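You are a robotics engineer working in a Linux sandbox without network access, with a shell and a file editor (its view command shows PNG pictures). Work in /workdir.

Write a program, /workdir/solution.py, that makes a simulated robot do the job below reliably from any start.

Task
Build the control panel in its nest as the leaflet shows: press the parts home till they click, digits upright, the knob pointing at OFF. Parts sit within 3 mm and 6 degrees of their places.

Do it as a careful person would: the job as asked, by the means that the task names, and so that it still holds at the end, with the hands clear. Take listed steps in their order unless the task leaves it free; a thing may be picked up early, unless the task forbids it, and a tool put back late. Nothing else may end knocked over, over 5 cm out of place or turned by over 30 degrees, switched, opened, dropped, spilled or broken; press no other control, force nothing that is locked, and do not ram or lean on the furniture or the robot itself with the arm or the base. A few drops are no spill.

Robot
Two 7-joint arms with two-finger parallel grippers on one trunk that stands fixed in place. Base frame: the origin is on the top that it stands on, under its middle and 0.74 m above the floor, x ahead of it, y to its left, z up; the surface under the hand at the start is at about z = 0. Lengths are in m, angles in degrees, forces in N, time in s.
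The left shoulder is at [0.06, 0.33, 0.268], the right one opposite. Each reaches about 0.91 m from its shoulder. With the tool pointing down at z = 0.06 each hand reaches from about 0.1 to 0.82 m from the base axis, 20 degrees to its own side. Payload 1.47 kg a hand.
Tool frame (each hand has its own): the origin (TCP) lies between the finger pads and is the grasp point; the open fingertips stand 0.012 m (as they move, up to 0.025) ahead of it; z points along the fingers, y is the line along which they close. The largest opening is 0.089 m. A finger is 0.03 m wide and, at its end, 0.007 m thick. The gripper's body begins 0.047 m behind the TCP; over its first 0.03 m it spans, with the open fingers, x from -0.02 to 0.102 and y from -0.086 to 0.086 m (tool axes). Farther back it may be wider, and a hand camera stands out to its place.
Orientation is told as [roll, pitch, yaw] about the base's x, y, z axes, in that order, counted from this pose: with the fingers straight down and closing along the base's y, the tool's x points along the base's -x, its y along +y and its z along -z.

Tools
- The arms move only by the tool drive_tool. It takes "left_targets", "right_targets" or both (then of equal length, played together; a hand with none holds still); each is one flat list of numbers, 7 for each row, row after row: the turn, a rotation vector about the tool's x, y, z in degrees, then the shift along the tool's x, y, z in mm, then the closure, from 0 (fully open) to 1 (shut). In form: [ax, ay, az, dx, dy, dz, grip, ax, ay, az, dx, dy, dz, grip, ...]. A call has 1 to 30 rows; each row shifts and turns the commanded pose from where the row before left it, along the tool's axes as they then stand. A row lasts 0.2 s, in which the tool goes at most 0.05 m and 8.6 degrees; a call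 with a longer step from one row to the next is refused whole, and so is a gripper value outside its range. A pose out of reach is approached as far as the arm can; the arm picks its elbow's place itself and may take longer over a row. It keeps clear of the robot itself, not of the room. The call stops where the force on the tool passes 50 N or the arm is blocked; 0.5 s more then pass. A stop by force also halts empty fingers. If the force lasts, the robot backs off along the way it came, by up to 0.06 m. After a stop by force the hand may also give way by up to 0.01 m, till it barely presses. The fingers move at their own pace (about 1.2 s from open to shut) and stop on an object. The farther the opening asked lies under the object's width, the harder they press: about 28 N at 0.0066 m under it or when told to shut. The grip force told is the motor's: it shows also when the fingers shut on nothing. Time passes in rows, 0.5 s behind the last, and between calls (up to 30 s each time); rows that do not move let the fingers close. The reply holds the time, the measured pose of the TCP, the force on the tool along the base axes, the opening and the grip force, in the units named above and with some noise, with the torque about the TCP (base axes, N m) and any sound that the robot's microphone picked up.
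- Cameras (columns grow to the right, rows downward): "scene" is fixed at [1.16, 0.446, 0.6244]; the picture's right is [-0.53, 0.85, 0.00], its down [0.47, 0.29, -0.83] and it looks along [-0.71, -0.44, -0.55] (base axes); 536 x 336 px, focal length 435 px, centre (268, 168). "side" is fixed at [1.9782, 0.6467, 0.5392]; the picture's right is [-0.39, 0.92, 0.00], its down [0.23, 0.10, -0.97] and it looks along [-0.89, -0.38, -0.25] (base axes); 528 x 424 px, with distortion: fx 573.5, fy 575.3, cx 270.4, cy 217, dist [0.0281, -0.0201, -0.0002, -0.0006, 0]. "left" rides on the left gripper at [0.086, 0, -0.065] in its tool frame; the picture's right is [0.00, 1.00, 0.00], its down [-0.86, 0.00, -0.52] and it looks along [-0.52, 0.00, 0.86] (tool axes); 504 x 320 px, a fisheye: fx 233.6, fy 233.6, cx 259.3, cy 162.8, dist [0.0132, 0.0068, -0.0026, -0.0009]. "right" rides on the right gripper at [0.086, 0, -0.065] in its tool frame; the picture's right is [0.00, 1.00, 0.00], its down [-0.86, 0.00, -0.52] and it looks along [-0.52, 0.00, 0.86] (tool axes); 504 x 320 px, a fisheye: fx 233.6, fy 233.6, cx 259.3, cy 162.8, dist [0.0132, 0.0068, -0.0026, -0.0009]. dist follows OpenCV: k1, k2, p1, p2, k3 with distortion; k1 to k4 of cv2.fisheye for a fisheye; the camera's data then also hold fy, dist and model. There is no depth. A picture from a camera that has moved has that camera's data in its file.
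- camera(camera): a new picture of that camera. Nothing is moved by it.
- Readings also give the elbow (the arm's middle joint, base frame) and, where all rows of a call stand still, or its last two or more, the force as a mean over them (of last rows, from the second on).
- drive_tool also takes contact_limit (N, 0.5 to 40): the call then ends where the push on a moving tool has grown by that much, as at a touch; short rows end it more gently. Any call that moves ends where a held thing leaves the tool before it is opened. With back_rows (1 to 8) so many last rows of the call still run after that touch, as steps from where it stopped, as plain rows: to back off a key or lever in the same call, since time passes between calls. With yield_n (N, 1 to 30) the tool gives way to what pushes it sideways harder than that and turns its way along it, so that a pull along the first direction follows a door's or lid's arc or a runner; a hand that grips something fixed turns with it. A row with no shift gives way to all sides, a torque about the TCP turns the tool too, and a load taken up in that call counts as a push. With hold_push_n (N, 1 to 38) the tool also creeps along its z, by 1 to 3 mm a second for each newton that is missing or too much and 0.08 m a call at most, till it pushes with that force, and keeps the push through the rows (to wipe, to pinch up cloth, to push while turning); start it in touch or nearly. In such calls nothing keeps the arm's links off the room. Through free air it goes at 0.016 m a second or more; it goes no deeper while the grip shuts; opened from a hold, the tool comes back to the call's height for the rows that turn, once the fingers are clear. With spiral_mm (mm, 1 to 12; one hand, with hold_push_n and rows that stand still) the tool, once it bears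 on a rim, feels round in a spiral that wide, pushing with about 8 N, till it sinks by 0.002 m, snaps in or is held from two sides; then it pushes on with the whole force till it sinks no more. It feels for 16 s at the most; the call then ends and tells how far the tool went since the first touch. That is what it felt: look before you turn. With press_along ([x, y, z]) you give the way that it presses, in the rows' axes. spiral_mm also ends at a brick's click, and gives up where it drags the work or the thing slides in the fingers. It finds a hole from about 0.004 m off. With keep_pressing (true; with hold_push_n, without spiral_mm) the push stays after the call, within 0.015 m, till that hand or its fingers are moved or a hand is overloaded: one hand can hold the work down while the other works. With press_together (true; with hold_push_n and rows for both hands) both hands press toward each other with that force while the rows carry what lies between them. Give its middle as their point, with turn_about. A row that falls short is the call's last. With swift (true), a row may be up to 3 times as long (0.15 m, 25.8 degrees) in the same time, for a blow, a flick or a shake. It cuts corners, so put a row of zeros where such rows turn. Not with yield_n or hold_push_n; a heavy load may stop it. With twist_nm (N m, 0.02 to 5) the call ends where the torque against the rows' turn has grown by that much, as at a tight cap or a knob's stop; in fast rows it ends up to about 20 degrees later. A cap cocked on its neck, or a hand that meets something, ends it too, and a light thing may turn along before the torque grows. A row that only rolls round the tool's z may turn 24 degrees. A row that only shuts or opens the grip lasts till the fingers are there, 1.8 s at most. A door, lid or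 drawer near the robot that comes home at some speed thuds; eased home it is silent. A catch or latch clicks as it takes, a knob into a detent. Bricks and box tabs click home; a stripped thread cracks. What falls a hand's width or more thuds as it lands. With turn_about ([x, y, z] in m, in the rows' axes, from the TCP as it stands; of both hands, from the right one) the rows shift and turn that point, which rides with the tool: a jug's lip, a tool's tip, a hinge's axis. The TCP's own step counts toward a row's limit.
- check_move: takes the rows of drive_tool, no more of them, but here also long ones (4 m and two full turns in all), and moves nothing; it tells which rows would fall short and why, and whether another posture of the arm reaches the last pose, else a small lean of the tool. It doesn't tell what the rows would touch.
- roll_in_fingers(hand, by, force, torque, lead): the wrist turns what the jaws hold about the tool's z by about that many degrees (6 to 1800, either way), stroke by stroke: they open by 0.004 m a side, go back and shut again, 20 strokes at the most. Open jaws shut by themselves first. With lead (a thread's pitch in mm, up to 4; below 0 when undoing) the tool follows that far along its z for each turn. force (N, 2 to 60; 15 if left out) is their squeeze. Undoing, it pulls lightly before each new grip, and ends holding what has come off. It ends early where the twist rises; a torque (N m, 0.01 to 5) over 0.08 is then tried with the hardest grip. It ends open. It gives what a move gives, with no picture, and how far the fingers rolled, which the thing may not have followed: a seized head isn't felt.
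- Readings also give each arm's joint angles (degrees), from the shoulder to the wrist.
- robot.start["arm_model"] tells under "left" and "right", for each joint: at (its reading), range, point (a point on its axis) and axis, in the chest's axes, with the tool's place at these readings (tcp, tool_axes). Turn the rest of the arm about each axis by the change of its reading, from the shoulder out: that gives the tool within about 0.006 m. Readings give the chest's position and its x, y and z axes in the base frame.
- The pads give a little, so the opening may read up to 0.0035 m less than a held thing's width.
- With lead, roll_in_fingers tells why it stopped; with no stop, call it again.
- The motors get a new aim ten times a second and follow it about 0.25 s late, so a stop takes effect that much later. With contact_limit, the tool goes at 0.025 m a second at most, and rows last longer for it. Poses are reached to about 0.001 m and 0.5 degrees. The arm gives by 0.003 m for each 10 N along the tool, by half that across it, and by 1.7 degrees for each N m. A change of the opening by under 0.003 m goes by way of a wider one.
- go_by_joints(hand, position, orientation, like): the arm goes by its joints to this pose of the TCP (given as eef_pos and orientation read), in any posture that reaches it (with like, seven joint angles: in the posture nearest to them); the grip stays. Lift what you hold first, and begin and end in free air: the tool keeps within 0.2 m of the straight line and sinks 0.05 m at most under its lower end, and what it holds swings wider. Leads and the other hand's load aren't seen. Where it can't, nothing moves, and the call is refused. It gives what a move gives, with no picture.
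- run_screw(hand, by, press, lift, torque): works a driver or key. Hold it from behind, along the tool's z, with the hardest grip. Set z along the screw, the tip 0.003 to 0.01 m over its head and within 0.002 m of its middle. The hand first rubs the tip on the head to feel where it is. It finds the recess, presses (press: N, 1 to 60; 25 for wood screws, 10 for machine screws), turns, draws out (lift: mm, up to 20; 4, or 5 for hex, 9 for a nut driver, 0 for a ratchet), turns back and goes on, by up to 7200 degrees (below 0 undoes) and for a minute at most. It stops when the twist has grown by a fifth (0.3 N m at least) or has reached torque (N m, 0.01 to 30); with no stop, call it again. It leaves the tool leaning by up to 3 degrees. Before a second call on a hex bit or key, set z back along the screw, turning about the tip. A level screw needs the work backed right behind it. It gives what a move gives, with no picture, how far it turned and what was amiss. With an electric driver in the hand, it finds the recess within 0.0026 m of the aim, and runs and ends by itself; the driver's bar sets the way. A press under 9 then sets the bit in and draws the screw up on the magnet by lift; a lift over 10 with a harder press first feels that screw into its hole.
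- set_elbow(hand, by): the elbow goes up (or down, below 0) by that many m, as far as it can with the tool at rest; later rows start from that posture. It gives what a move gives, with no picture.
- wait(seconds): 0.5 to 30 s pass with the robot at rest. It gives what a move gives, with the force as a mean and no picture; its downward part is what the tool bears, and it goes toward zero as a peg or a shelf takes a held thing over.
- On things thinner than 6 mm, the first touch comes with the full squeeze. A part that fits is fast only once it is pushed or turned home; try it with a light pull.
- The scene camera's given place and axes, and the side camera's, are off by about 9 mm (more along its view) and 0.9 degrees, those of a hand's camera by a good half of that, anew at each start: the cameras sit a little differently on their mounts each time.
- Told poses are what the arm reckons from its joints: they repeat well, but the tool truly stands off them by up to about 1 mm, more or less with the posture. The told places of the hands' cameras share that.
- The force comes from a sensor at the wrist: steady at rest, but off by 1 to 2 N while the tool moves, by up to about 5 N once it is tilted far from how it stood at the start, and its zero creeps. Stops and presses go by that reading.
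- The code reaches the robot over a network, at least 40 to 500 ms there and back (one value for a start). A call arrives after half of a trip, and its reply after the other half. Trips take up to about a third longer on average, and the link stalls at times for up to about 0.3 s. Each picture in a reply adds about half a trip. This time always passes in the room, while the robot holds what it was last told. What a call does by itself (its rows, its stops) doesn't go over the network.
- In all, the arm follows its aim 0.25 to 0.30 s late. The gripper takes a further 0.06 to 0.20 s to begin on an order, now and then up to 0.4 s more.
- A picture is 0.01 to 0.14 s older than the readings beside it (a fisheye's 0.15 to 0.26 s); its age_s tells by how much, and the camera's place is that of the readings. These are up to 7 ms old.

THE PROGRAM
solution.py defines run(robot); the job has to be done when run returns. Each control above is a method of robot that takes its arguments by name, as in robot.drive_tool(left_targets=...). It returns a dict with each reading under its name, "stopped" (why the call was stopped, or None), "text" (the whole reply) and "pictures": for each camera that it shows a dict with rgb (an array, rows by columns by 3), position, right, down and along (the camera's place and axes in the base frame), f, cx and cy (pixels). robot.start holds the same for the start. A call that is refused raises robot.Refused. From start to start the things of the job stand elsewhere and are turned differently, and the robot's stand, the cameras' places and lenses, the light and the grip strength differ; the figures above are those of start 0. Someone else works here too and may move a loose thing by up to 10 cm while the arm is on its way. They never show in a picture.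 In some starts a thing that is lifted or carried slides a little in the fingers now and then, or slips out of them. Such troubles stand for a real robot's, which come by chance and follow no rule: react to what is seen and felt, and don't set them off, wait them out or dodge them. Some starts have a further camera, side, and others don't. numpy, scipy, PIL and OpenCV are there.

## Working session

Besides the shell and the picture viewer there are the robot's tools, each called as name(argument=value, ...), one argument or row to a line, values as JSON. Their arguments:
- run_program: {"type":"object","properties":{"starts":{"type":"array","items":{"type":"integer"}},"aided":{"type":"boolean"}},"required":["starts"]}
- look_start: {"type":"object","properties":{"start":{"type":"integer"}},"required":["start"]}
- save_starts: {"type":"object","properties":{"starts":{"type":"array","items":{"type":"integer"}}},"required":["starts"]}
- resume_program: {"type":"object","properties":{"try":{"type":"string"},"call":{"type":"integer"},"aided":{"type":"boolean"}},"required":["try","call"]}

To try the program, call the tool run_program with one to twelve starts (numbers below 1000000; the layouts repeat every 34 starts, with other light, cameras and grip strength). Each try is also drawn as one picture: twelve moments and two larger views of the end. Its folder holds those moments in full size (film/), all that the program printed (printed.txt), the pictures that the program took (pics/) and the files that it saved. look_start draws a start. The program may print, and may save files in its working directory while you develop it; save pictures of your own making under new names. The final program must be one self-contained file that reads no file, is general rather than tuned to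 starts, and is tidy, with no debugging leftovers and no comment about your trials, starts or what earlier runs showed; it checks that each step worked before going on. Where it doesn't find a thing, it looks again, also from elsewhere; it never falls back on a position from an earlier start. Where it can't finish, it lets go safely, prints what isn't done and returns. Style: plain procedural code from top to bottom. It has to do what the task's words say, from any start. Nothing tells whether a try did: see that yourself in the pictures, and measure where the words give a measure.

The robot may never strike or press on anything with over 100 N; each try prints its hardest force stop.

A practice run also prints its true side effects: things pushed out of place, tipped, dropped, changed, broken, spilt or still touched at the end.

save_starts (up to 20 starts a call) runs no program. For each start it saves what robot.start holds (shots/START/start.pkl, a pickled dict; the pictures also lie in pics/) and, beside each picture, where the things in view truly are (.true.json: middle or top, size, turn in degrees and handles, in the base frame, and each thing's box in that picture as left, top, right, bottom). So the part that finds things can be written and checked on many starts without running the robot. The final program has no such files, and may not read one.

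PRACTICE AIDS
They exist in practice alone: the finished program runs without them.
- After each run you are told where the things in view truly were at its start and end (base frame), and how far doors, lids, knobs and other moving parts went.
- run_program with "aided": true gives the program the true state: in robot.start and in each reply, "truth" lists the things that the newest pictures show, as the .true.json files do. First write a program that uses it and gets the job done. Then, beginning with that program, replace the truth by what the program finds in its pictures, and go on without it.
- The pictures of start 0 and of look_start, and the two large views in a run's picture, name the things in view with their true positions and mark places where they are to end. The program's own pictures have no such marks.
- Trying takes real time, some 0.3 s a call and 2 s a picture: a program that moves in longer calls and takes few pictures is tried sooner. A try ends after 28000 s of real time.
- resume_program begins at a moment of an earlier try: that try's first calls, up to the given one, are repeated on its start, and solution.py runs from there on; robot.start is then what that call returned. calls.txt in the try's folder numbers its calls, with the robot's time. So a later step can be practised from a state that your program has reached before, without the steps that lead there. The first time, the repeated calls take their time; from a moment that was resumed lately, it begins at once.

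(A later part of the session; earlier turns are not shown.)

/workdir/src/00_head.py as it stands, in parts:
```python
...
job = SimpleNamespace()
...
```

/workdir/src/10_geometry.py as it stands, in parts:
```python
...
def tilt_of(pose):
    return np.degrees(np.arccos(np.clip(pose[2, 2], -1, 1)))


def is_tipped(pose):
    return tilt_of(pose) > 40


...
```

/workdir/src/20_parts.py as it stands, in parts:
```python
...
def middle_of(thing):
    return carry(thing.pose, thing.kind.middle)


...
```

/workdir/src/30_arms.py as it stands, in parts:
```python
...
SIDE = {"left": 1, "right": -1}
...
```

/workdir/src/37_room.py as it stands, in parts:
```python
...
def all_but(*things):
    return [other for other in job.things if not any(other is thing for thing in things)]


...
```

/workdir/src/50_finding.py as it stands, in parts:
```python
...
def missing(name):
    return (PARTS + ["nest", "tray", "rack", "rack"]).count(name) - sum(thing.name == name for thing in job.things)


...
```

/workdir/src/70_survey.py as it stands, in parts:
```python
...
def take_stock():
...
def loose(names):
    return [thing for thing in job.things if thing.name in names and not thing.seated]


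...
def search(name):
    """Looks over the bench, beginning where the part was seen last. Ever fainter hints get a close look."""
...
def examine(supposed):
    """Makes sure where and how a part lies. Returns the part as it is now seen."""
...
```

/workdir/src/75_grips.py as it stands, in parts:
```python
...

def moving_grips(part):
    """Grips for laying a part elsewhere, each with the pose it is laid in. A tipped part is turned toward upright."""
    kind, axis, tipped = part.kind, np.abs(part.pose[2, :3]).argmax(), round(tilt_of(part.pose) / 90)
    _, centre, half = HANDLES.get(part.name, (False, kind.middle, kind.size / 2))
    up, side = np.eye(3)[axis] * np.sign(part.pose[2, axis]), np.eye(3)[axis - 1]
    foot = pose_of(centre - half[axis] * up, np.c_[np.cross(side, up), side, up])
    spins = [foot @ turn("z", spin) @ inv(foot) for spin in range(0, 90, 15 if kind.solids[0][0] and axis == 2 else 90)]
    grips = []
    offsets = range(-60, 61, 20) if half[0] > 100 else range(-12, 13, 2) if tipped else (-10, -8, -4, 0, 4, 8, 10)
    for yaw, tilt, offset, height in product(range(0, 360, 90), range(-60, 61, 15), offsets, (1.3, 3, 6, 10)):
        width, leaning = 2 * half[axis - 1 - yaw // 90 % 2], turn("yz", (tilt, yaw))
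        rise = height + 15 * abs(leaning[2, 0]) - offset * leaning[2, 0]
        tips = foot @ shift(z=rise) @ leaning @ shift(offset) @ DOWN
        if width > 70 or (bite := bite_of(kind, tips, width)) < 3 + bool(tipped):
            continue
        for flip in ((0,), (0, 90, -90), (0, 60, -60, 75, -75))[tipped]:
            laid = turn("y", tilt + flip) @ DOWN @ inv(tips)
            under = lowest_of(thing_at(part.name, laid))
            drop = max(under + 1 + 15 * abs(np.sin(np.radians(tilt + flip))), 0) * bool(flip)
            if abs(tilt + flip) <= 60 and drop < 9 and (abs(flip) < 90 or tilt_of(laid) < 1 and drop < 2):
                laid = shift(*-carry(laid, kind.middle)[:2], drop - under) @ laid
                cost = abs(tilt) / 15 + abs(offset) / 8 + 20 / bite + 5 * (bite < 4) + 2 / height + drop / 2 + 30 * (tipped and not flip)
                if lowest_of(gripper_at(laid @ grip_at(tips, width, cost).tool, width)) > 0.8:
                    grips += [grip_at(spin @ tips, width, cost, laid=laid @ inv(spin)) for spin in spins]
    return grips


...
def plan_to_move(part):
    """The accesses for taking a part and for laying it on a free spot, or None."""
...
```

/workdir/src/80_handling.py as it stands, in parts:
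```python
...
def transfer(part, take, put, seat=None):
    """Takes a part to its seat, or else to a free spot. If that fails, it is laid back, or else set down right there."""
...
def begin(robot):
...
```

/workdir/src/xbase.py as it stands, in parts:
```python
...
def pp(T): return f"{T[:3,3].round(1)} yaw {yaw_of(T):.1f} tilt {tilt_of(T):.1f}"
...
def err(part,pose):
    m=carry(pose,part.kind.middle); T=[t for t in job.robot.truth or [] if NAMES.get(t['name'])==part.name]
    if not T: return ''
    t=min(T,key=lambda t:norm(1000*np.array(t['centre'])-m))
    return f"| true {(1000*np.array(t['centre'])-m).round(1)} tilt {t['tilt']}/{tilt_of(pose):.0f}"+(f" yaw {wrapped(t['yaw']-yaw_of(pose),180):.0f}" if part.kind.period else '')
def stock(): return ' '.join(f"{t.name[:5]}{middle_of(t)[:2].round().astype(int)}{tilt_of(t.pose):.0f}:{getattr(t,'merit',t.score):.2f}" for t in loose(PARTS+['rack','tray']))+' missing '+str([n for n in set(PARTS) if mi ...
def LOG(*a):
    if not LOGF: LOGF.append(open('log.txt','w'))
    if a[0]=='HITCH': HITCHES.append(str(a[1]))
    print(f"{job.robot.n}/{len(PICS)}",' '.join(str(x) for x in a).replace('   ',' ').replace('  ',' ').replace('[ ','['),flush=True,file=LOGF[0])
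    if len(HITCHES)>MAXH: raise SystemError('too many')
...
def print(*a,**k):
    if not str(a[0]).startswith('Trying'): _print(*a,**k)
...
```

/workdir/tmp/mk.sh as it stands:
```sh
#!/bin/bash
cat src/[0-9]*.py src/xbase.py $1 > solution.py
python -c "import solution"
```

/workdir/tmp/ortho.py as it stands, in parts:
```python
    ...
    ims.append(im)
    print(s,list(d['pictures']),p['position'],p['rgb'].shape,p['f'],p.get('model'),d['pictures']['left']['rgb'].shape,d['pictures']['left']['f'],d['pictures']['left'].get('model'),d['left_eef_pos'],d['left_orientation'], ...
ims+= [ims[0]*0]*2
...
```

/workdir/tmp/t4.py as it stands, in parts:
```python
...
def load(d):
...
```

```bash
cd /workdir; cat > tmp/mkx.py <<'EOF'
import re,pickle
s=open('src/75_grips.py').read()
f=re.search(r'^def moving_grips\(.*?(?=^\S)',s,re.S|re.M).group(0)
f=f.replace('def moving_grips','def tipping_grips').replace('((0,), (0, 90, -90), (0, 60, -60, 75, -75))[tipped]','(90,-90)').replace('tilt_of(laid) < 1 and drop < 2','abs(tilt_of(laid)-TARGET[0]) < 1 and drop < (9 if TARGET[0]==90 else 2)').replace('range(-12, 13, 2) if tipped else (-10, -8, -4, 0, 4, 8, 10)','range(-12, 13, 2)')
P=[('display','window'),('knob','buzzer'),('relay','ring'),('window','display'),('buzzer','knob'),('ring','relay'),('window','knob'),('display','buzzer'),('relay','knob')]
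M={}
for st,p in zip((1,2,3,4,5,6,7,12,13),P):
    d=pickle.load(open(f'shots/{st}/start.pkl','rb')); M[tuple(d['left_eef_pos'])+tuple(d['right_eef_pos'])]=p
assert len(M)==9
open('tmp/x3.py','w').write('\n\nTARGET=[0]\n'+f+f'MAP={M}\n'+'''
_moving=moving_grips
def moving_grips(part): return tipping_grips(part) if TARGET[0] else _moving(part)
def _run(robot):
    begin(robot); take_stock(); LOG("STOCK",stock())
    names=MAP[min(MAP,key=lambda k:norm(np.array(k)-np.r_[robot.start['left_eef_pos'],robot.start['right_eef_pos']]))]
    for name in names:
        job.failed={h:[] for h in SIDE}; targets=[90,180]; last=np.array([400,0,0.]); o=name
        for k in range(7):
            try:
                if missing(name): search(name)
                part=examine(min(loose([name]),key=lambda t:norm(middle_of(t)-last)))
                LOG(part.name.upper(), pp(part.pose), round(part.score, 2), round(part.merit, 2), round(job.read["time"]), err(part, part.pose))
                o+=' '+err(part,part.pose).split('tilt')[-1].split('yaw')[0].strip()
                if not targets and not is_tipped(part.pose): break
                TARGET[0]=targets[0] if targets else 0
                plan=plan_to_move(part)
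                if not plan:
                    LOG('NOPLAN',TARGET); TARGET[0]=0; plan=plan_to_move(part)
                    if not plan: break
                LOG("MOVE", TARGET, plan[0].hand, pp(plan[0].pose @ plan[0].grip.tool), "->", pp(plan[1].pose @ plan[1].grip.tool), 'part', pp(plan[1].pose))
                transfer(part,*plan); last=middle_of(part)
                if TARGET[0]:
                    targets.pop(0); job.things=all_but(part); job.absent[name].append(last+(30,0,60))
            except (Hitch, job.robot.Refused) as h: LOG('HITCH',h); o+=' H'
        print(o)
''')
EOF
python tmp/mkx.py; tmp/mk.sh tmp/x3.py
```

```text
(no output)
```

run_program(
  starts=[1,2,3,4,5,6,7,12,13],
  aided=true,
)

```text
start 1: the program ran to its end; ended at 912 s after 587 calls; force stops 0; side effects: none; picture: runs/042_start1/film.png
truly, at the start (base frame, m): panel housing middle [0.472, 0.079, 0.015], turned -1.0 degrees; circuit board middle [0.763, -0.187, 0.031], turned -171.0 degrees; light ring middle [0.668, 0.147, 0.013], turned -90.0 degrees; relay middle [0.689, 0.017, 0.009], turned -111.0 degrees; relay middle [0.794, 0.016, 0.009], turned 50.0 degrees; display module middle [0.726, -0.062, 0.01], turned -147.0 degrees; buzzer middle [0.53, 0.17, 0.009], turned -128.0 degrees; fascia middle [0.375, -0.201, 0.012], turned -27.0 degrees; red power button middle [0.227, 0.177, 0.009], turned 158.0 degrees; grey option button middle [0.281, 0.078, 0.009], turned 170.0 degrees; grey option button middle [0.394, 0.187, 0.009], turned -173.0 degrees; grey option button middle [0.175, -0.11, 0.009], turned -168.0 degrees; grey option button middle [0.457, 0.154, 0.009], turned 7.0 degrees; grey option button middle [0.249, -0.081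, 0.009], turned -15.0 degrees; green start button middle [0.138, 0.199, 0.009], turned -36.0 degrees; display window middle [0.208, 0.106, 0.006], turned 17.0 degrees
truly, at the end (base frame, m): panel housing middle [0.472, 0.079, 0.015], turned -1.0 degrees; circuit board middle [0.763, -0.187, 0.031], turned -171.0 degrees; light ring middle [0.668, 0.147, 0.013], turned -90.0 degrees; relay middle [0.689, 0.017, 0.009], turned -111.0 degrees; relay middle [0.794, 0.016, 0.009], turned 50.0 degrees; display module middle [0.298, 0.212, 0.01], turned 60.0 degrees; buzzer middle [0.53, 0.17, 0.009], turned -128.0 degrees; fascia middle [0.375, -0.201, 0.012], turned -27.0 degrees; red power button middle [0.227, 0.177, 0.009], turned 158.0 degrees; grey option button middle [0.281, 0.078, 0.009], turned 170.0 degrees; grey option button middle [0.394, 0.187, 0.009], turned -173.0 degrees; grey option button middle [0.175, -0.11, 0.009], turned -168.0 degrees; grey option button middle [0.457, 0.154, 0.009], turned 7.0 degrees; grey option button middle [0.249, -0.081, 0.009], turned -15.0 degrees; green start button middle [0.138, 0.199, 0.009], turned -36.0 degrees; display window middle [0.449, 0.214, 0.006], turned 180.0 degrees
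display 0/0 90/90  H 180/180 H 180/180
window 0/0 90/90  180/180 H 180/180 H
MB 353 seated 0 hitches 4 cpu 211

start 2: the program ran to its end; ended at 871 s after 561 calls; force stops 0; side effects: none; picture: runs/042_start2/film.png
truly, at the start (base frame, m): panel housing middle [0.674, 0.197, 0.015], turned -5.0 degrees; circuit board middle [0.47, -0.055, 0.033], turned -93.0 degrees; light ring middle [0.673, -0.018, 0.013], turned 83.0 degrees; relay middle [0.689, 0.071, 0.009], turned 99.0 degrees; relay middle [0.451, 0.119, 0.009], turned -116.0 degrees; display module middle [0.558, -0.181, 0.01], turned 162.0 degrees; buzzer middle [0.62, -0.172, 0.009], turned 0.0 degrees; fascia middle [0.251, -0.199, 0.006], turned 5.0 degrees; red power button middle [0.31, 0.184, 0.009], turned 66.0 degrees; grey option button middle [0.4, -0.096, 0.009], turned 114.0 degrees; grey option button middle [0.179, 0.129, 0.009], turned -33.0 degrees; grey option button middle [0.204, -0.025, 0.009], turned 178.0 degrees; grey option button middle [0.119, 0.157, 0.009], turned -49.0 degrees; grey option button middle [0.095, -0.123, 0.009], turned -20.0 degrees; green start button middle [0.281, 0.144, 0.009], turned 31.0 degrees; display window middle [0.341, 0.111, 0.006], turned -90.0 degrees
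truly, at the end (base frame, m): panel housing middle [0.674, 0.197, 0.015], turned -5.0 degrees; circuit board middle [0.47, -0.055, 0.033], turned -93.0 degrees; light ring middle [0.673, -0.018, 0.013], turned 83.0 degrees; relay middle [0.689, 0.071, 0.009], turned 99.0 degrees; relay middle [0.451, 0.119, 0.009], turned -116.0 degrees; display module middle [0.558, -0.181, 0.01], turned 162.0 degrees; buzzer middle [0.371, 0.183, 0.009], turned -36.0 degrees; fascia middle [0.251, -0.199, 0.006], turned 5.0 degrees; red power button middle [0.31, 0.184, 0.009], turned 66.0 degrees; grey option button middle [0.4, -0.096, 0.009], turned 114.0 degrees; grey option button middle [0.179, 0.129, 0.009], turned -33.0 degrees; grey option button middle [0.204, -0.025, 0.009], turned 178.0 degrees; grey option button middle [0.119, 0.157, 0.009], turned -49.0 degrees; grey option button middle [0.095, -0.123, 0.009], turned -20.0 degrees; green start button middle [0.281, 0.144, 0.009], turned 31.0 degrees; display window middle [0.341, 0.111, 0.006], turned -90.0 degrees
knob    H  H 
buzzer 0/0 90/90 0/0 0/0 0/0 0/0 0/0
MB 354 seated 0 hitches 2 cpu 180

start 3: the program ran to its end; ended at 977 s after 539 calls; force stops 0; side effects: none; picture: runs/042_start3/film.png
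truly, at the start (base frame, m): panel housing middle [0.476, 0.092, 0.015], turned 178.0 degrees; circuit board middle [0.716, -0.169, 0.033], turned -161.0 degrees; light ring middle [0.779, 0.076, 0.013], turned -14.0 degrees; relay middle [0.706, 0.15, 0.009], turned -131.0 degrees; relay middle [0.75, -0.045, 0.009], turned -136.0 degrees; display module middle [0.454, 0.165, 0.01], turned 28.0 degrees; buzzer middle [0.761, 0.014, 0.009], turned 54.0 degrees; fascia middle [0.338, -0.139, 0.015], turned 163.0 degrees; red power button middle [0.292, -0.234, 0.009], turned -64.0 degrees; grey option button middle [0.329, 0.195, 0.009], turned 149.0 degrees; grey option button middle [0.152, 0.135, 0.009], turned 48.0 degrees; grey option button middle [0.237, 0.161, 0.009], turned 90.0 degrees; grey option button middle [0.286, 0.11, 0.009], turned -94.0 degrees; grey option button middle [0.121, -0.069, 0.009], turned -76.0 degrees; green start button middle [0.415, 0.027, 0.009], turned 10.0 degrees; display window middle [0.25, -0.059, 0.006], turned 9.0 degrees
truly, at the end (base frame, m): panel housing middle [0.476, 0.092, 0.015], turned 178.0 degrees; circuit board middle [0.716, -0.169, 0.033], turned -161.0 degrees; light ring middle [0.222, 0.101, 0.013], turned -4.0 degrees; relay middle [0.382, 0.174, 0.009], turned 150.0 degrees; relay middle [0.75, -0.045, 0.009], turned -136.0 degrees; display module middle [0.454, 0.165, 0.01], turned 28.0 degrees; buzzer middle [0.761, 0.014, 0.009], turned 54.0 degrees; fascia middle [0.338, -0.139, 0.015], turned 163.0 degrees; red power button middle [0.292, -0.234, 0.009], turned -64.0 degrees; grey option button middle [0.329, 0.195, 0.009], turned 149.0 degrees; grey option button middle [0.152, 0.135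, 0.009], turned 48.0 degrees; grey option button middle [0.237, 0.161, 0.009], turned 90.0 degrees; grey option button middle [0.286, 0.11, 0.009], turned -94.0 degrees; grey option button middle [0.121, -0.069, 0.009], turned -76.0 degrees; green start button middle [0.415, 0.027, 0.009], turned 10.0 degrees; display window middle [0.25, -0.059, 0.006], turned 9.0 degrees
relay 0/0 90/90  90/90 0/0
ring 0/0 90/90 0/0 0/0 0/0 0/0 0/0
MB 354 seated 0 hitches 0 cpu 179

start 4: the program ran to its end; ended at 866 s after 497 calls; force stops 0; side effects: none; picture: runs/042_start4/film.png
truly, at the start (base frame, m): panel housing middle [0.476, 0.217, 0.015], turned 34.0 degrees; circuit board middle [0.72, -0.11, 0.033], turned 177.0 degrees; light ring middle [0.717, 0.19, 0.013], turned -138.0 degrees; relay middle [0.742, -0.004, 0.009], turned 99.0 degrees; relay middle [0.798, 0.103, 0.009], turned -61.0 degrees; display module middle [0.646, 0.157, 0.01], turned 74.0 degrees; buzzer middle [0.728, 0.04, 0.009], turned -152.0 degrees; fascia middle [0.445, -0.166, 0.015], turned 79.0 degrees; red power button middle [0.131, -0.123, 0.009], turned -94.0 degrees; grey option button middle [0.305, -0.004, 0.009], turned -149.0 degrees; grey option button middle [0.374, 0.087, 0.009], turned -5.0 degrees; grey option button middle [0.281, 0.162, 0.009], turned 108.0 degrees; grey option button middle [0.193, -0.107, 0.009], turned -101.0 degrees; grey option button middle [0.204, -0.018, 0.009], turned -107.0 degrees; green start button middle [0.122, 0.002, 0.009], turned 96.0 degrees; display window middle [0.184, 0.306, 0.006], turned 99.0 degrees
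truly, at the end (base frame, m): panel housing middle [0.476, 0.217, 0.015], turned 34.0 degrees; circuit board middle [0.72, -0.11, 0.033], turned 177.0 degrees; light ring middle [0.717, 0.19, 0.013], turned -138.0 degrees; relay middle [0.742, -0.004, 0.009], turned 99.0 degrees; relay middle [0.798, 0.103, 0.009], turned -61.0 degrees; display module middle [0.278, -0.221, 0.01], turned -138.0 degrees; buzzer middle [0.728, 0.04, 0.009], turned -152.0 degrees; fascia middle [0.445, -0.166, 0.015], turned 79.0 degrees; red power button middle [0.131, -0.123, 0.009], turned -94.0 degrees; grey option button middle [0.305, -0.004, 0.009], turned -149.0 degrees; grey option button middle [0.374, 0.087, 0.009], turned -5.0 degrees; grey option button middle [0.281, 0.162, 0.009], turned 108.0 degrees; grey option button middle [0.193, -0.107, 0.009], turned -101.0 degrees; grey option button middle [0.204, -0.018, 0.009], turned -107.0 degrees; green start button middle [0.122, 0.002, 0.009], turned 96.0 degrees; display window middle [0.269, -0.046, 0.006], turned 120.0 degrees
window 0/0 90/90  180/180 180/180 H 180/180
display 0/0 90/90 0/0
MB 354 seated 0 hitches 1 cpu 185

start 5: the program ran to its end; ended at 647 s after 423 calls; force stops 0; side effects: none; picture: runs/042_start5/film.png
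truly, at the start (base frame, m): panel housing middle [0.369, 0.177, 0.015], turned 180.0 degrees; circuit board middle [0.404, -0.037, 0.033], turned 95.0 degrees; light ring middle [0.6, 0.059, 0.013], turned -175.0 degrees; relay middle [0.594, 0.15, 0.009], turned -36.0 degrees; relay middle [0.666, 0.21, 0.009], turned 164.0 degrees; display module middle [0.692, 0.04, 0.01], turned 151.0 degrees; buzzer middle [0.546, 0.218, 0.009], turned -11.0 degrees; fascia middle [0.252, -0.074, 0.013], turned 64.0 degrees; grey option button middle [-0.004, 0.215, 0.009], turned -122.0 degrees; grey option button middle [0.432, 0.265, 0.009], turned -65.0 degrees; grey option button middle [0.24, 0.304, 0.009], turned -17.0 degrees; grey option button middle [0.109, 0.026, 0.009], turned -21.0 degrees; grey option button middle [0.395, 0.267, 0.009], turned -33.0 degrees; green start button middle [0.178, 0.158, 0.009], turned 76.0 degrees; display window middle [0.291, -0.183, 0.006], turned 94.0 degrees; program knob middle [0.148, 0.213, 0.01], turned 89.0 degrees
truly, at the end (base frame, m): panel housing middle [0.369, 0.177, 0.015], turned 180.0 degrees; circuit board middle [0.404, -0.037, 0.033], turned 95.0 degrees; light ring middle [0.6, 0.059, 0.013], turned -175.0 degrees; relay middle [0.594, 0.15, 0.009], turned -36.0 degrees; relay middle [0.666, 0.21, 0.009], turned 164.0 degrees; display module middle [0.692, 0.04, 0.01], turned 151.0 degrees; buzzer middle [0.493, -0.128, 0.009], turned 66.0 degrees; fascia middle [0.252, -0.074, 0.013], turned 64.0 degrees; red power button middle [-0.033, 0.077, 0.009], turned 33.0 degrees; grey option button middle [-0.004, 0.215, 0.009], turned -122.0 degrees; grey option button middle [0.432, 0.265, 0.009], turned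 -65.0 degrees; grey option button middle [0.24, 0.304, 0.009], turned -17.0 degrees; grey option button middle [0.109, 0.026, 0.009], turned -21.0 degrees; grey option button middle [0.395, 0.267, 0.009], turned -33.0 degrees; green start button middle [0.178, 0.158, 0.009], turned 76.0 degrees; display window middle [0.291, -0.183, 0.006], turned 94.0 degrees
truly, parts that move: bench meter range knob turns from 0 (shut) to 180 (open) degrees: 0 at the start, 0 to 0 on the way, 0 at the end
buzzer 0/0 90/90 0/0
knob  H  H  H  H  H  H  H
MB 355 seated 0 hitches 7 cpu 156

start 6: the program ran to its end; ended at 648 s after 340 calls; force stops 0; side effects: none; picture: runs/042_start6/film.png
truly, at the start (base frame, m): panel housing middle [0.411, 0.261, 0.015], turned -89.0 degrees; circuit board middle [0.793, 0.095, 0.021], turned -93.0 degrees; light ring middle [0.56, 0.209, 0.013], turned -119.0 degrees; relay middle [0.777, -0.165, 0.009], turned -145.0 degrees; relay middle [0.725, 0.241, 0.009], turned 100.0 degrees; display module middle [0.653, 0.182, 0.01], turned -162.0 degrees; buzzer middle [0.581, 0.104, 0.009], turned -116.0 degrees; fascia middle [0.352, -0.148, 0.011], turned 137.0 degrees; red power button middle [0.334, 0.151, 0.009], turned 77.0 degrees; grey option button middle [0.302, 0.145, 0.009], turned 12.0 degrees; grey option button middle [0.078, -0.141, 0.009], turned 72.0 degrees; grey option button middle [0.323, 0.264, 0.009], turned -121.0 degrees; grey option button middle [0.337, 0.114, 0.009], turned 61.0 degrees; grey option button middle [0.079, -0.046, 0.009], turned 1.0 degrees; green start button middle [0.543, 0.091, 0.009], turned 154.0 degrees; display window middle [0.141, -0.147, 0.006], turned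 -111.0 degrees
truly, at the end (base frame, m): 
ring 0/0 90/90 
relay   
MB 354 seated 0 hitches 0 cpu 147

start 7: the program ran to its end; ended at 1133 s after 636 calls; force stops 0; side effects: none; picture: runs/042_start7/film.png
truly, at the start (base frame, m): panel housing middle [0.469, 0.077, 0.015], turned 180.0 degrees; circuit board middle [0.64, -0.174, 0.033], turned -168.0 degrees; light ring middle [0.656, 0.189, 0.013], turned -44.0 degrees; relay middle [0.661, -0.092, 0.009], turned -156.0 degrees; relay middle [0.615, 0.024, 0.009], turned -18.0 degrees; display module middle [0.468, 0.168, 0.01], turned -105.0 degrees; buzzer middle [0.685, -0.049, 0.009], turned 38.0 degrees; fascia middle [0.295, -0.183, 0.016], turned 179.0 degrees; red power button middle [0.231, -0.068, 0.009], turned -97.0 degrees; grey option button middle [0.268, 0.178, 0.009], turned 113.0 degrees; grey option button middle [0.293, 0.05, 0.009], turned 56.0 degrees; grey option button middle [0.281, -0.06, 0.009], turned 153.0 degrees; grey option button middle [0.278, -0.1, 0.009], turned 66.0 degrees; grey option button middle [0.288, 0.142, 0.009], turned -69.0 degrees; green start button middle [0.416, 0.147, 0.009], turned -96.0 degrees; display window middle [0.153, -0.098, 0.006], turned 26.0 degrees
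truly, at the end (base frame, m): panel housing middle [0.469, 0.077, 0.015], turned 180.0 degrees; circuit board middle [0.64, -0.174, 0.033], turned -168.0 degrees; light ring middle [0.656, 0.189, 0.013], turned -44.0 degrees; relay middle [0.661, -0.092, 0.009], turned -156.0 degrees; relay middle [0.615, 0.024, 0.009], turned -18.0 degrees; display module middle [0.468, 0.168, 0.01], turned -105.0 degrees; buzzer middle [0.685, -0.049, 0.009], turned 38.0 degrees; fascia middle [0.295, -0.183, 0.016], turned 179.0 degrees; red power button middle [0.231, -0.068, 0.009], turned -97.0 degrees; grey option button middle [0.268, 0.178, 0.009], turned 113.0 degrees; grey option button middle [0.293, 0.05, 0.009], turned 56.0 degrees; grey option button middle [0.281, -0.06, 0.009], turned 153.0 degrees; grey option button middle [0.278, -0.1, 0.009], turned 66.0 degrees; grey option button middle [0.288, 0.142, 0.009], turned -69.0 degrees; green start button middle [0.416, 0.147, 0.009], turned -96.0 degrees; display window middle [0.361, 0.197, 0.006], turned -131.0 degrees
window 0/0 90/90 0/0 0/0 H 0/0 0/0 0/0 H
knob    H    
MB 355 seated 0 hitches 3 cpu 224

start 12: the program ran to its end; ended at 1080 s after 594 calls; force stops 0; side effects: none; picture: runs/042_start12/film.png
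truly, at the start (base frame, m): panel housing middle [0.419, 0.167, 0.015], turned 32.0 degrees; circuit board middle [0.56, -0.186, 0.031], turned 94.0 degrees; light ring middle [0.626, 0.088, 0.013], turned -82.0 degrees; relay middle [0.731, 0.134, 0.009], turned 151.0 degrees; relay middle [0.682, -0.226, 0.009], turned -7.0 degrees; display module middle [0.783, -0.035, 0.01], turned 51.0 degrees; buzzer middle [0.682, 0.16, 0.009], turned 67.0 degrees; fascia middle [0.43, -0.203, 0.014], turned 103.0 degrees; red power button middle [0.192, 0.23, 0.009], turned 110.0 degrees; grey option button middle [0.232, 0.1, 0.009], turned -103.0 degrees; grey option button middle [0.15, 0.213, 0.009], turned 105.0 degrees; grey option button middle [0.2, -0.066, 0.009], turned 148.0 degrees; grey option button middle [0.168, -0.168, 0.009], turned 28.0 degrees; grey option button middle [0.107, -0.109, 0.009], turned -121.0 degrees; green start button middle [0.319, 0.02, 0.009], turned -94.0 degrees; display window middle [0.232, 0.172, 0.006], turned -47.0 degrees
truly, at the end (base frame, m): panel housing middle [0.419, 0.167, 0.015], turned 32.0 degrees; circuit board middle [0.56, -0.186, 0.031], turned 94.0 degrees; light ring middle [0.626, 0.088, 0.013], turned -82.0 degrees; relay middle [0.731, 0.134, 0.009], turned 151.0 degrees; relay middle [0.682, -0.226, 0.009], turned -7.0 degrees; display module middle [0.514, 0.108, 0.01], turned 60.0 degrees; buzzer middle [0.39, 0.056, 0.009], turned -45.0 degrees; fascia middle [0.43, -0.203, 0.014], turned 103.0 degrees; red power button middle [0.192, 0.23, 0.009], turned 110.0 degrees; grey option button middle [0.232, 0.1, 0.009], turned -103.0 degrees; grey option button middle [0.15, 0.213, 0.009], turned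 105.0 degrees; grey option button middle [0.2, -0.066, 0.009], turned 148.0 degrees; grey option button middle [0.168, -0.168, 0.009], turned 28.0 degrees; grey option button middle [0.107, -0.109, 0.009], turned -121.0 degrees; green start button middle [0.319, 0.02, 0.009], turned -94.0 degrees; display window middle [0.232, 0.172, 0.006], turned -47.0 degrees
display 0/0 90/90 180/180 H 180/180 H 180/180
buzzer 0/0 90/90 0/0 0/0 0/0 0/0 0/0
MB 354 seated 0 hitches 2 cpu 199

start 13: the program ran to its end; ended at 1151 s after 637 calls; force stops 0; side effects: none; picture: runs/042_start13/film.png
truly, at the start (base frame, m): panel housing middle [0.601, 0.186, 0.015], turned -22.0 degrees; circuit board middle [0.637, -0.218, 0.032], turned 7.0 degrees; light ring middle [0.766, -0.122, 0.013], turned 93.0 degrees; relay middle [0.723, 0.055, 0.009], turned -161.0 degrees; relay middle [0.545, -0.119, 0.009], turned -79.0 degrees; display module middle [0.761, -0.022, 0.01], turned -74.0 degrees; buzzer middle [0.818, -0.018, 0.009], turned -43.0 degrees; fascia middle [0.305, -0.212, 0.015], turned -7.0 degrees; red power button middle [0.433, -0.134, 0.009], turned -109.0 degrees; grey option button middle [0.378, 0.177, 0.009], turned 11.0 degrees; grey option button middle [0.507, 0.061, 0.009], turned 103.0 degrees; grey option button middle [0.274, 0.115, 0.009], turned -105.0 degrees; grey option button middle [0.283, 0.067, 0.009], turned 110.0 degrees; grey option button middle [0.267, 0.217, 0.009], turned 21.0 degrees; green start button middle [0.113, -0.13, 0.009], turned -150.0 degrees; display window middle [0.327, 0.098, 0.006], turned 91.0 degrees
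truly, at the end (base frame, m): panel housing middle [0.601, 0.186, 0.015], turned -22.0 degrees; circuit board middle [0.637, -0.218, 0.032], turned 7.0 degrees; light ring middle [0.766, -0.122, 0.013], turned 93.0 degrees; relay middle [0.723, 0.055, 0.009], turned -161.0 degrees; relay middle [0.454, 0.126, 0.009], turned 120.0 degrees; display module middle [0.761, -0.022, 0.01], turned -74.0 degrees; buzzer middle [0.818, -0.018, 0.009], turned -43.0 degrees; fascia middle [0.305, -0.212, 0.015], turned -7.0 degrees; red power button middle [0.433, -0.134, 0.009], turned -109.0 degrees; grey option button middle [0.378, 0.177, 0.009], turned 11.0 degrees; grey option button middle [0.507, 0.061, 0.009], turned 103.0 degrees; grey option button middle [0.274, 0.115, 0.009], turned -105.0 degrees; grey option button middle [0.283, 0.067, 0.009], turned 110.0 degrees; grey option button middle [0.267, 0.217, 0.009], turned 21.0 degrees; green start button middle [0.113, -0.13, 0.009], turned -150.0 degrees; display window middle [0.327, 0.098, 0.006], turned 91.0 degrees
relay 0/0 90/90 180/180 90/90  90/90 0/0
knob    H  H 
MB 353 seated 0 hitches 2 cpu 198
```

```bash
cd /workdir; for s in 1 12 4 2 13; do echo "== $s"; grep -v "STOCK\|hover\|in hand\|laid" runs/042_start$s/log.txt | sed -E 's/ yaw [-0-9.]+ tilt/ t/g; s/\.[0-9]?([] ])/\1/g' | cut -c1-150 | awk '/BUZZER|RELAY/{skip=1} /KNOB|WINDOW|DISPLAY/{skip=0} !skip'; done
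```

```text
== 1
94/19 DISPLAY [725 -63 0 ] t 0 0.65 1.98 175 | true [0 1 -0 ] tilt 0/0 yaw -0
94/19 MOVE [90] right [714 -70 32] t 150 -> [303 202 34] t 120 part [320 230 22 ] t 90.0
102/20  grip [-0 -0 0 0 0 -0 ] 0.1
123/23  hint 1 [304 227 22 ] t 90 2.83 False | true [0 0 0 ] tilt 90/90 yaw -66
144/29 DISPLAY [318 230 22 ] t 90 0 1.85 250 | true [1 1 0 ] tilt 90/90 yaw 1
144/29 MOVE [180] left [321 235 39] t 150 -> [444 237 26] t 120 part [456 225 20] t 180.0
152/30  grip [0 -0 0 -0 0 -0] 0.1
174/33  hint 1 [464 232 10 ] t 90 3.59 False 
195/39 DISPLAY [457 225 20 ] t 180 0.74 1.98 322 
195/39 MOVE [0] right [457 225 31 ] t 180 -> [305 206 34] t 120 part [310 214 29] t 120.0
210/40  grip [0 -0 -0 -0 0 -0] 0.1
240/45 HITCH the display has been moved
254/49 DISPLAY [322 237 20 ] t 180 0.79 2 410 | true [0 0 0 ] tilt 180/180 yaw -0
254/49 MOVE [0] left [322 237 31 ] t 180 -> [378 252 34] t 120 part [370 247 29] t 120.0
263/50  grip [0 0 0 -0 0 0] 0.1
290/55 HITCH the display has been moved
304/59 DISPLAY [346 234 20 ] t 180 0.75 2.04 481 | true [0 0 0 ] tilt 180/180 yaw 0
304/59 MOVE [0] left [346 234 31 ] t 180 -> [315 240 34] t 120 part [310 232 29] t 120.0
314/60  grip [-0 -0 -0 0 0 0] 0.1
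341/63  gone display [310 232 29] t 119 | true [-8 -13 -14] tilt 180/120 yaw -0
341/63 WINDOW [208 104 0 ] t 0 0.75 1.86 539 | true [-0 1 0] tilt 0/0 yaw -0
341/63 MOVE [90] right [220 108 30] t 150 -> [384 245 37] t 120 part [384 275 25 ] t 90.0
355/64  grip [-0 -0 -0 0 -0 0] -0.2
377/67  hint 1 [383 275 25 ] t 90 2.93 False | true [0 0 0 ] tilt 90/90 yaw -57
398/73 WINDOW [383 274 25 ] t 90 0.79 2.26 626 | true [0 0 -0 ] tilt 90/90 yaw -6
398/73 MOVE [180] left [383 288 39 ] t 150 -> [449 235 26] t 120 part [459 225 12] t 180.0
409/74  grip [0 -0 -0 -0 0 -0 ] -0.2
430/77  hint 1 [458 225 11 ] t 180 3.17 False 
452/83 WINDOW [459 226 11 ] t 180 0.79 2.09 702 
452/83 MOVE [0] right [459 226 26] t 180 -> [285 119 34] t 120 part [291 130 27] t 120.0
467/84  grip [-0 0 -0 -0 -0 0 ] -0.2
501/89 WINDOW [298 147 11 ] t 180 0.75 2.02 778 | true [0 0 0] tilt 180/180 yaw -1
501/89 MOVE [0] right [298 147 26] t 180 -> [384 252 34] t 120 part [384 265 27] t 120.0
513/90  grip [-0 -0 -0 -0 -0 0] -0.2
541/95 HITCH the window has been moved
548/97  gone grey button [457 155 -0 ] t 0 | true [-0 -1 0 ] tilt 0/0
554/99 WINDOW [382 286 11 ] t 180 0.85 2.21 861 | true [0 0 0] tilt 180/180 yaw -0
554/99 MOVE [0] left [382 286 26] t 180 -> [482 213 34] t 120 part [469 213 27] t 120.0
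562/100  grip [0 0 -0 -0 0 -0] -0.2
587/105 HITCH the window has been moved
== 12
93/19 DISPLAY [783 -35 0 ] t 0 0.62 1.92 200 | true [-0 -0 -0 ] tilt 0/0 yaw 0
93/19 MOVE [90] right [776 -44 32] t 150 -> [544 132 34] t 120 part [572 149 22 ] t 90.0
100/20  grip [0 -0 0 -0 0 -0] 0.0
121/23  hint 1 [557 152 22 ] t 90 3.12 False | true [0 -0 0 ] tilt 90/90 yaw 47
141/29 DISPLAY [571 148 22 ] t 90 0.59 1.81 285 | true [0 -0 -0 ] tilt 90/90 yaw 11
141/29 MOVE [180] left [576 151 39] t 150 -> [518 138 26] t 120 part [531 150 20] t 180.0
150/30  grip [0 0 0 0 -0 0] 0.0
169/33  hint 1 [530 150 20 ] t 180 3.57 False | true [-0 -0 0 ] tilt 180/180 yaw -1
193/39 DISPLAY [529 150 20 ] t 180 0.78 2.13 371 | true [0 -0 0 ] tilt 180/180 yaw -0
193/39 MOVE [0] right [529 150 31 ] t 180 -> [470 68 34] t 120 part [475 76 29] t 120.0
208/40  grip [0 0 0 0 -0 -0] 0.0
238/45 HITCH the display has been moved
251/49 DISPLAY [487 97 20 ] t 180 0.77 2.11 470 | true [-0 -0 0 ] tilt 180/180 yaw -0
251/49 MOVE [0] right [487 97 31 ] t 180 -> [434 68 34] t 120 part [442 73 29] t 120.0
267/50  grip [-0 0 -0 0 -0 -0] 0.0
298/55 HITCH the display has been moved
311/59 DISPLAY [463 85 20 ] t 180 0.77 2.19 571 | true [-0 -0 0 ] tilt 180/180 yaw -0
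311/59 MOVE [0] right [463 85 31 ] t 180 -> [494 77 34] t 120 part [499 85 29] t 120.0
325/60  grip [-0 0 -0 -0 -0 -0] 0.0
== 4
87/19 WINDOW [184 305 0 ] t 0 0.74 2.08 188 | true [-0 0 0] tilt 0/0 yaw 1
87/19 MOVE [90] right [197 307 28] t 150 -> [351 -172 26 ] t 120 part [351 -200 13 ] t 90.0
101/20  grip [-0 0 0 0 0 0] -0.1
120/23  hint 1 [351 -184 13 ] t 90 2.78 False | true [-0 -4 0 ] tilt 90/90 yaw 0
144/29 WINDOW [352 -199 13 ] t 90 0.72 2 284 | true [-1 -0 0 ] tilt 90/90 yaw 1
144/29 MOVE [180] right [352 -212 37] t 150 -> [278 -206 25] t 120 part [267 -228 12] t 180.0
153/30  grip [-0 -0 -0 -0 -0 -0] -0.1
177/33  hint 1 [268 -228 -0 ] t 0 3 False 
207/39 WINDOW [267 -227 11 ] t 180 0.79 2.05 384 
207/39 MOVE [0] right [267 -227 26] t 180 -> [300 -42 34] t 120 part [300 -55 27] t 120.0
215/40  grip [0 0 0 0 0 0] -0.1
243/45 WINDOW [300 -72 11 ] t 180 0.79 1.93 445 | true [-0 0 0] tilt 180/180 yaw 0
243/45 MOVE [0] left [300 -72 26] t 180 -> [252 -17 34] t 120 part [258 -28 27] t 120.0
257/46  grip [-1 0 -0 0 -0 0] -0.1
293/51 WINDOW [268 -44 11 ] t 180 0.83 2.03 528 | true [0 0 0] tilt 180/180 yaw 1
293/51 MOVE [0] right [268 -44 26] t 180 -> [306 -42 34] t 120 part [306 -55 27] t 120.0
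303/52  grip [-0 -0 -0 -0 -0 -0] -0.1
332/57 HITCH the window has been moved
346/61 WINDOW [307 -73 11 ] t 180 0.79 1.98 616 | true [-0 0 0] tilt 180/180 yaw 0
346/61 MOVE [0] left [307 -73 26] t 180 -> [252 -17 34] t 120 part [258 -28 27] t 120.0
360/62  grip [-0 -0 0 -0 -0 0] -0.1
381/65 DISPLAY [646 156 -0 ] t 0 0.63 1.94 675 | true [-0 0 0 ] tilt 0/0 yaw -0
381/65 MOVE [90] right [642 144 35] t 150 -> [357 -163 34] t 120 part [357 -199 22] t 90.0
397/66  grip [0 0 -0 -0 0 0] 0.0
417/69  hint 1 [368 -188 22 ] t 90 2.63 False | true [-0 -0 -0 ] tilt 90/90 yaw -82
441/75 DISPLAY [357 -178 22 ] t 90 0.55 1.65 766 | true [0 -0 -0 ] tilt 90/90 yaw 12
441/75 MOVE [180] left [357 -172 39] t 150 -> [291 -207 26] t 120 part [279 -219 20] t 180.0
453/76  grip [0 -0 0 -0 -0 0] 0.0
476/79  hint 1 [277 -222 -0 ] t 0 2.96 False | true [0 1 0 ] tilt 0/0 yaw 1
497/83 DISPLAY [277 -222 -0 ] t 0 0 1.77 866 | true [0 1 0 ] tilt 0/0 yaw 0
== 2
89/19 KNOB [377 198 -0 ] t 0 0.69 1.95 172 
89/19 MOVE [90] left [386 192 31] t 150 -> [431 199 27] t 120 part [458 184 17] t 90.0
99/20  grip [-0 1 -0 0 -0 0] -0.6
119/23  hint 1 [439 193 17] t 90 2.47 False 
141/29 KNOB [456 181 17] t 90 0.41 1.28 246 
141/29 MOVE [180] left [460 178 31] t 150 -> [492 131 26] t 120 part [507 132 20] t 180.0
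148/30  grip [0 0 0 -0 -0 0] -0.6
167/33  hint 1 [505 133 20 ] t 180 3.32 False 
196/39 KNOB [506 132 20 ] t 180 0.65 1.76 322 
196/39 MOVE [0] right [506 132 30] t 180 -> [371 216 30] t 120 part [379 220 25] t 120.0
211/40  grip [0 0 -0 0 0 -0 ] -0.6
235/43  merit 0.75 [407 223 17] t 90 
235/43 HITCH the knob is not where it was
249/47 KNOB [414 228 20 ] t 180 0.54 1 401 
249/47 MOVE [0] left [414 228 30] t 180 -> [396 284 30] t 120 part [396 275 25] t 120.0
259/48  grip [-0 0 0 -0 -0 0 ] -1.0
284/53 HITCH the knob has been moved
296/57 KNOB [397 250 20 ] t 180 0.57 1.63 467 
296/57 MOVE [0] left [397 250 30] t 180 -> [384 305 30] t 120 part [384 296 25] t 120.0
304/58  grip [0 -0 0 0 0 -0 ] -0.6
== 13
396/63 KNOB [179 -76 -0 ] t 0 0 1.47 732 
396/63 MOVE [90] left [189 -81 31] t 150 -> [328 158 27] t 120 part [313 185 17] t 90.0
409/64  grip [0 0 -0 -0 -0 -0 ] -0.2
432/68  hint 2 [315 187 17] t 90 2.41 False 
453/74 KNOB [312 186 17] t 90 0.44 1.43 829 
453/74 MOVE [180] right [309 191 31] t 150 -> [377 238 26] t 120 part [381 252 20] t 180.0
470/75  grip [0 0 0 -0 -0 0] -1.0
494/78  hint 1 [381 252 20 ] t 180 3.13 False 
516/84 KNOB [381 251 20 ] t 180 0.59 1.66 935 
516/84 MOVE [0] left [381 251 30] t 180 -> [395 107 30] t 120 part [391 115 25] t 120.0
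525/85  grip [0 0 0 -0 0 0 ] -1.0
551/90 HITCH the knob has been moved
565/94 KNOB [379 140 20 ] t 180 0.53 1.36 1022 
565/94 MOVE [0] left [379 140 30] t 180 -> [389 267 30] t 120 part [385 259 25] t 120.0
574/95  grip [0 0 0 -0 0 0] -1.4
601/100 HITCH the knob has been moved
616/104 KNOB [370 235 20 ] t 180 0.56 1.52 1109 
616/104 MOVE [0] left [370 235 30] t 180 -> [392 288 30] t 120 part [388 280 25] t 120.0
624/105  grip [0 -0 -0 0 -0 0 ] -0.6
```

```bash
cd /workdir; for s in 5 6 7; do echo "== $s"; grep -v "STOCK\|in hand\|laid" runs/042_start$s/log.txt | sed -E 's/ yaw [-0-9.]+ tilt/ t/g' | cut -c1-170 | awk '/BUZZER/{skip=1} /KNOB|WINDOW|DISPLAY/{skip=0} !skip' | (if [ $s = 7 ]; then grep -B3 -A1 HITCH; else head -26; fi); done
```

```text
== 5
232/39 KNOB [148.4 213.6 0. ] t 0.0 0.56 1.53 367 
232/39 MOVE [90] right [158.4 216.3 31.6] t 150.0 -> [561. -122.4 27.9] t 120.0 part [561. -154. 17.5] t 90.0
246/40  hover [0.5 -0.2 -0. -0. 0. 0.4] [0.29] | true [-0.9 -0.4 -0. ] tilt 0/0 yaw -2
246/40 HITCH the knob is no longer where it was
264/42 KNOB [148.6 212.8 -0. ] t 0.0 0.64 1.81 412 
264/42 MOVE [90] right [158.7 215.5 31.6] t 150.0 -> [561. -122.4 27.9] t 120.0 part [561. -154. 17.5] t 90.0
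277/43  hover [0.1 0.5 -0. -0. 0. 0.2] [0.29] 
277/43 HITCH the knob is no longer where it was
293/45 KNOB [148.6 212.5 0. ] t 0.0 0.64 1.8 456 
293/45 MOVE [90] right [158.8 214.7 31.6] t 150.0 -> [561. -122.4 27.9] t 120.0 part [561. -154. 17.5] t 90.0
306/46  hover [0.5 0.3 -0. 0. 0. 0.7] [0.25] 
306/46 HITCH the knob is no longer where it was
322/48 KNOB [148.8 212.6 -0. ] t 0.0 0.65 1.81 496 
322/48 MOVE [90] right [158.9 215.2 31.6] t 150.0 -> [561. -122.4 27.9] t 120.0 part [561. -154. 17.5] t 90.0
333/49  hover [-0. 0.5 -0. -0. 0. 0.6] [0.28] 
333/49 HITCH the knob is no longer where it was
349/51 KNOB [149.3 212.4 -0. ] t 0.0 0.64 1.78 537 
349/51 MOVE [90] right [159.4 214.8 31.6] t 150.0 -> [550.2 -122.3 27.9] t 120.0 part [566. -149.7 17.5] t 90.0
363/52  hover [-0.6 0.7 -0. -0. 0. 0.6] [0.29] 
363/52 HITCH the knob is no longer where it was
377/54 KNOB [148.5 212.7 0. ] t 0.0 0.65 1.85 578 
377/54 MOVE [90] right [158.6 215.1 31.6] t 150.0 -> [505.8 -173.3 27.9] t 120.0 part [490. -200.7 17.5] t 90.0
392/55  hover [0.2 0.3 -0. -0. 0. 0.8] [0.28] 
392/55 HITCH the knob is no longer where it was
408/57 KNOB [147.5 214. -0. ] t 0.0 0.71 1.89 626 
408/57 MOVE [90] right [157.3 217.3 31.6] t 150.0 -> [550.2 -122.3 27.9] t 120.0 part [566. -149.7 17.5] t 90.0
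== 6
87/19 RING [560.4 209.4 -0. ] t 0.0 0.83 2.18 198 | true [-0.4 -0.4 0. ] tilt 0/0
87/19 MOVE [90] left [571.8 206.3 34. ] t 150.0 -> [255. 195. 32.8] t 120.0 part [255. 229. 21.] t 90.0
92/20  hover [1.1 -0.1 -0. 0. -0. 0. ] [0.77] | true [-1.5 -0.3 0. ] tilt 0/0
96/20  grip [-0.5 -0.5 -0.2 -0. 0. -0.1] -0.8
118/23  hint 1 [257.5 228.5 21. ] t 90.0 3.3 False | true [-0.8 -0.5 0. ] tilt 90/90
141/29 RING [257.1 228.5 21. ] t 90.0 0.69 1.95 294 | true [-0.2 -0.5 -0. ] tilt 90/90
141/29 MOVE [180] left [257. 236. 27.8] t 120.0 -> [310.4 197.4 33.5] t 150.0 part [312. 204. 26.] t 180.0
161/30  hover [-0.9 0.3 -0. 0. 0. 0.1] [0.61] | true [0.7 -0.8 0. ] tilt 90/90
164/30  grip [-0.3 0.2 -0.1 0. -0.3 0.2] 0.0
196/33  hint 1 [312.4 205.9 -0. ] t 0.0 3.43 False 
213/37 RING [312.1 205.9 -0. ] t 0.0 0.82 2.1 423 
221/39 RELAY [724.7 241. 0. ] t 0.0 0.59 2.03 437 
221/39 MOVE [90] left [707.4 237.7 32.1] t 150.0 -> [509.5 122.8 26.7] t 120.0 part [481.6 106.8 9. ] t 90.0
226/40  hover [1.1 -0.5 -0. 0. 0. -0.5] [0.71] 
230/40  grip [0.7 -0.1 0.5 -0.3 -0.1 0.1] 0.0
247/43  hint 1 [491.3 110.2 17. ] t 180.0 3.53 False 
277/49 RELAY [484.5 105.1 9. ] t 90.0 0.77 2.21 536 
277/49 MOVE [180] right [476.7 100.3 32.1] t 150.0 -> [482.5 -115.7 26.5] t 120.0 part [462. -105. 17.3] t 180.0
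289/50  hover [0.1 -0.1 -0. 0. 0. -0.4] [0.75] 
292/50  grip [-0.5 0.2 0.4 -0.1 0.1 0.2] 0.0
310/53  hint 1 [468.6 -108.4 9. ] t 90.0 3.58 False 
340/59 RELAY [461.7 -105.6 -0. ] t 0.0 0.72 2.09 647 
== 7
207/37 MOVE [0] right [348.6 174.4 27.8] t 180.0 -> [369. 210. 27.8] t 180.0 part [369. 210. 0.] t 0.0
215/38  hover [0.1 0.2 0. 0. 0. 0.1] [0.72] | true [0.3 0.4 0.5] tilt 0/0 yaw 0
220/38  grip [0.4 0.6 0.5 -0.4 0.2 -0.1] 0.0
223/38 HITCH the right arm was stopped or lost its load
238/40  hint 1 [353.9 179.2 -0. ] t 0.0 3.09 False | true [0.1 -0.2 0.5] tilt 0/0 yaw -0
--
316/52 MOVE [0] right [350.5 178.7 27.8] t 180.0 -> [369. 216. 27.8] t 180.0 part [369. 216. 0.] t 0.0
324/53  hover [0.5 0.1 -0. 0. 0. 0.2] [0.7] | true [-0.1 0.2 0.5] tilt 0/0 yaw -1
329/53  grip [0.6 0.1 -0.5 -0.1 -0.1 0.3] 0.0
333/53 HITCH the right arm was stopped or lost its load
344/55 KNOB [87.2 -183.8 -0. ] t 0.0 0.68 1.88 623 
--
493/76 NOPLAN [180]
493/76 MOVE [0] right [535.5 162.7 30.3] t 180.0 -> [261. 96. 30.3] t 180.0 part [261. 96. 0.] t 0.0
503/77  hover [0.5 0. -0. 0. -0. -0.4] [0.35] 
503/77 HITCH the knob is no longer where it was
516/79 KNOB [536.1 163.6 -0. ] t 0.0 0.74 1.85 920 
```

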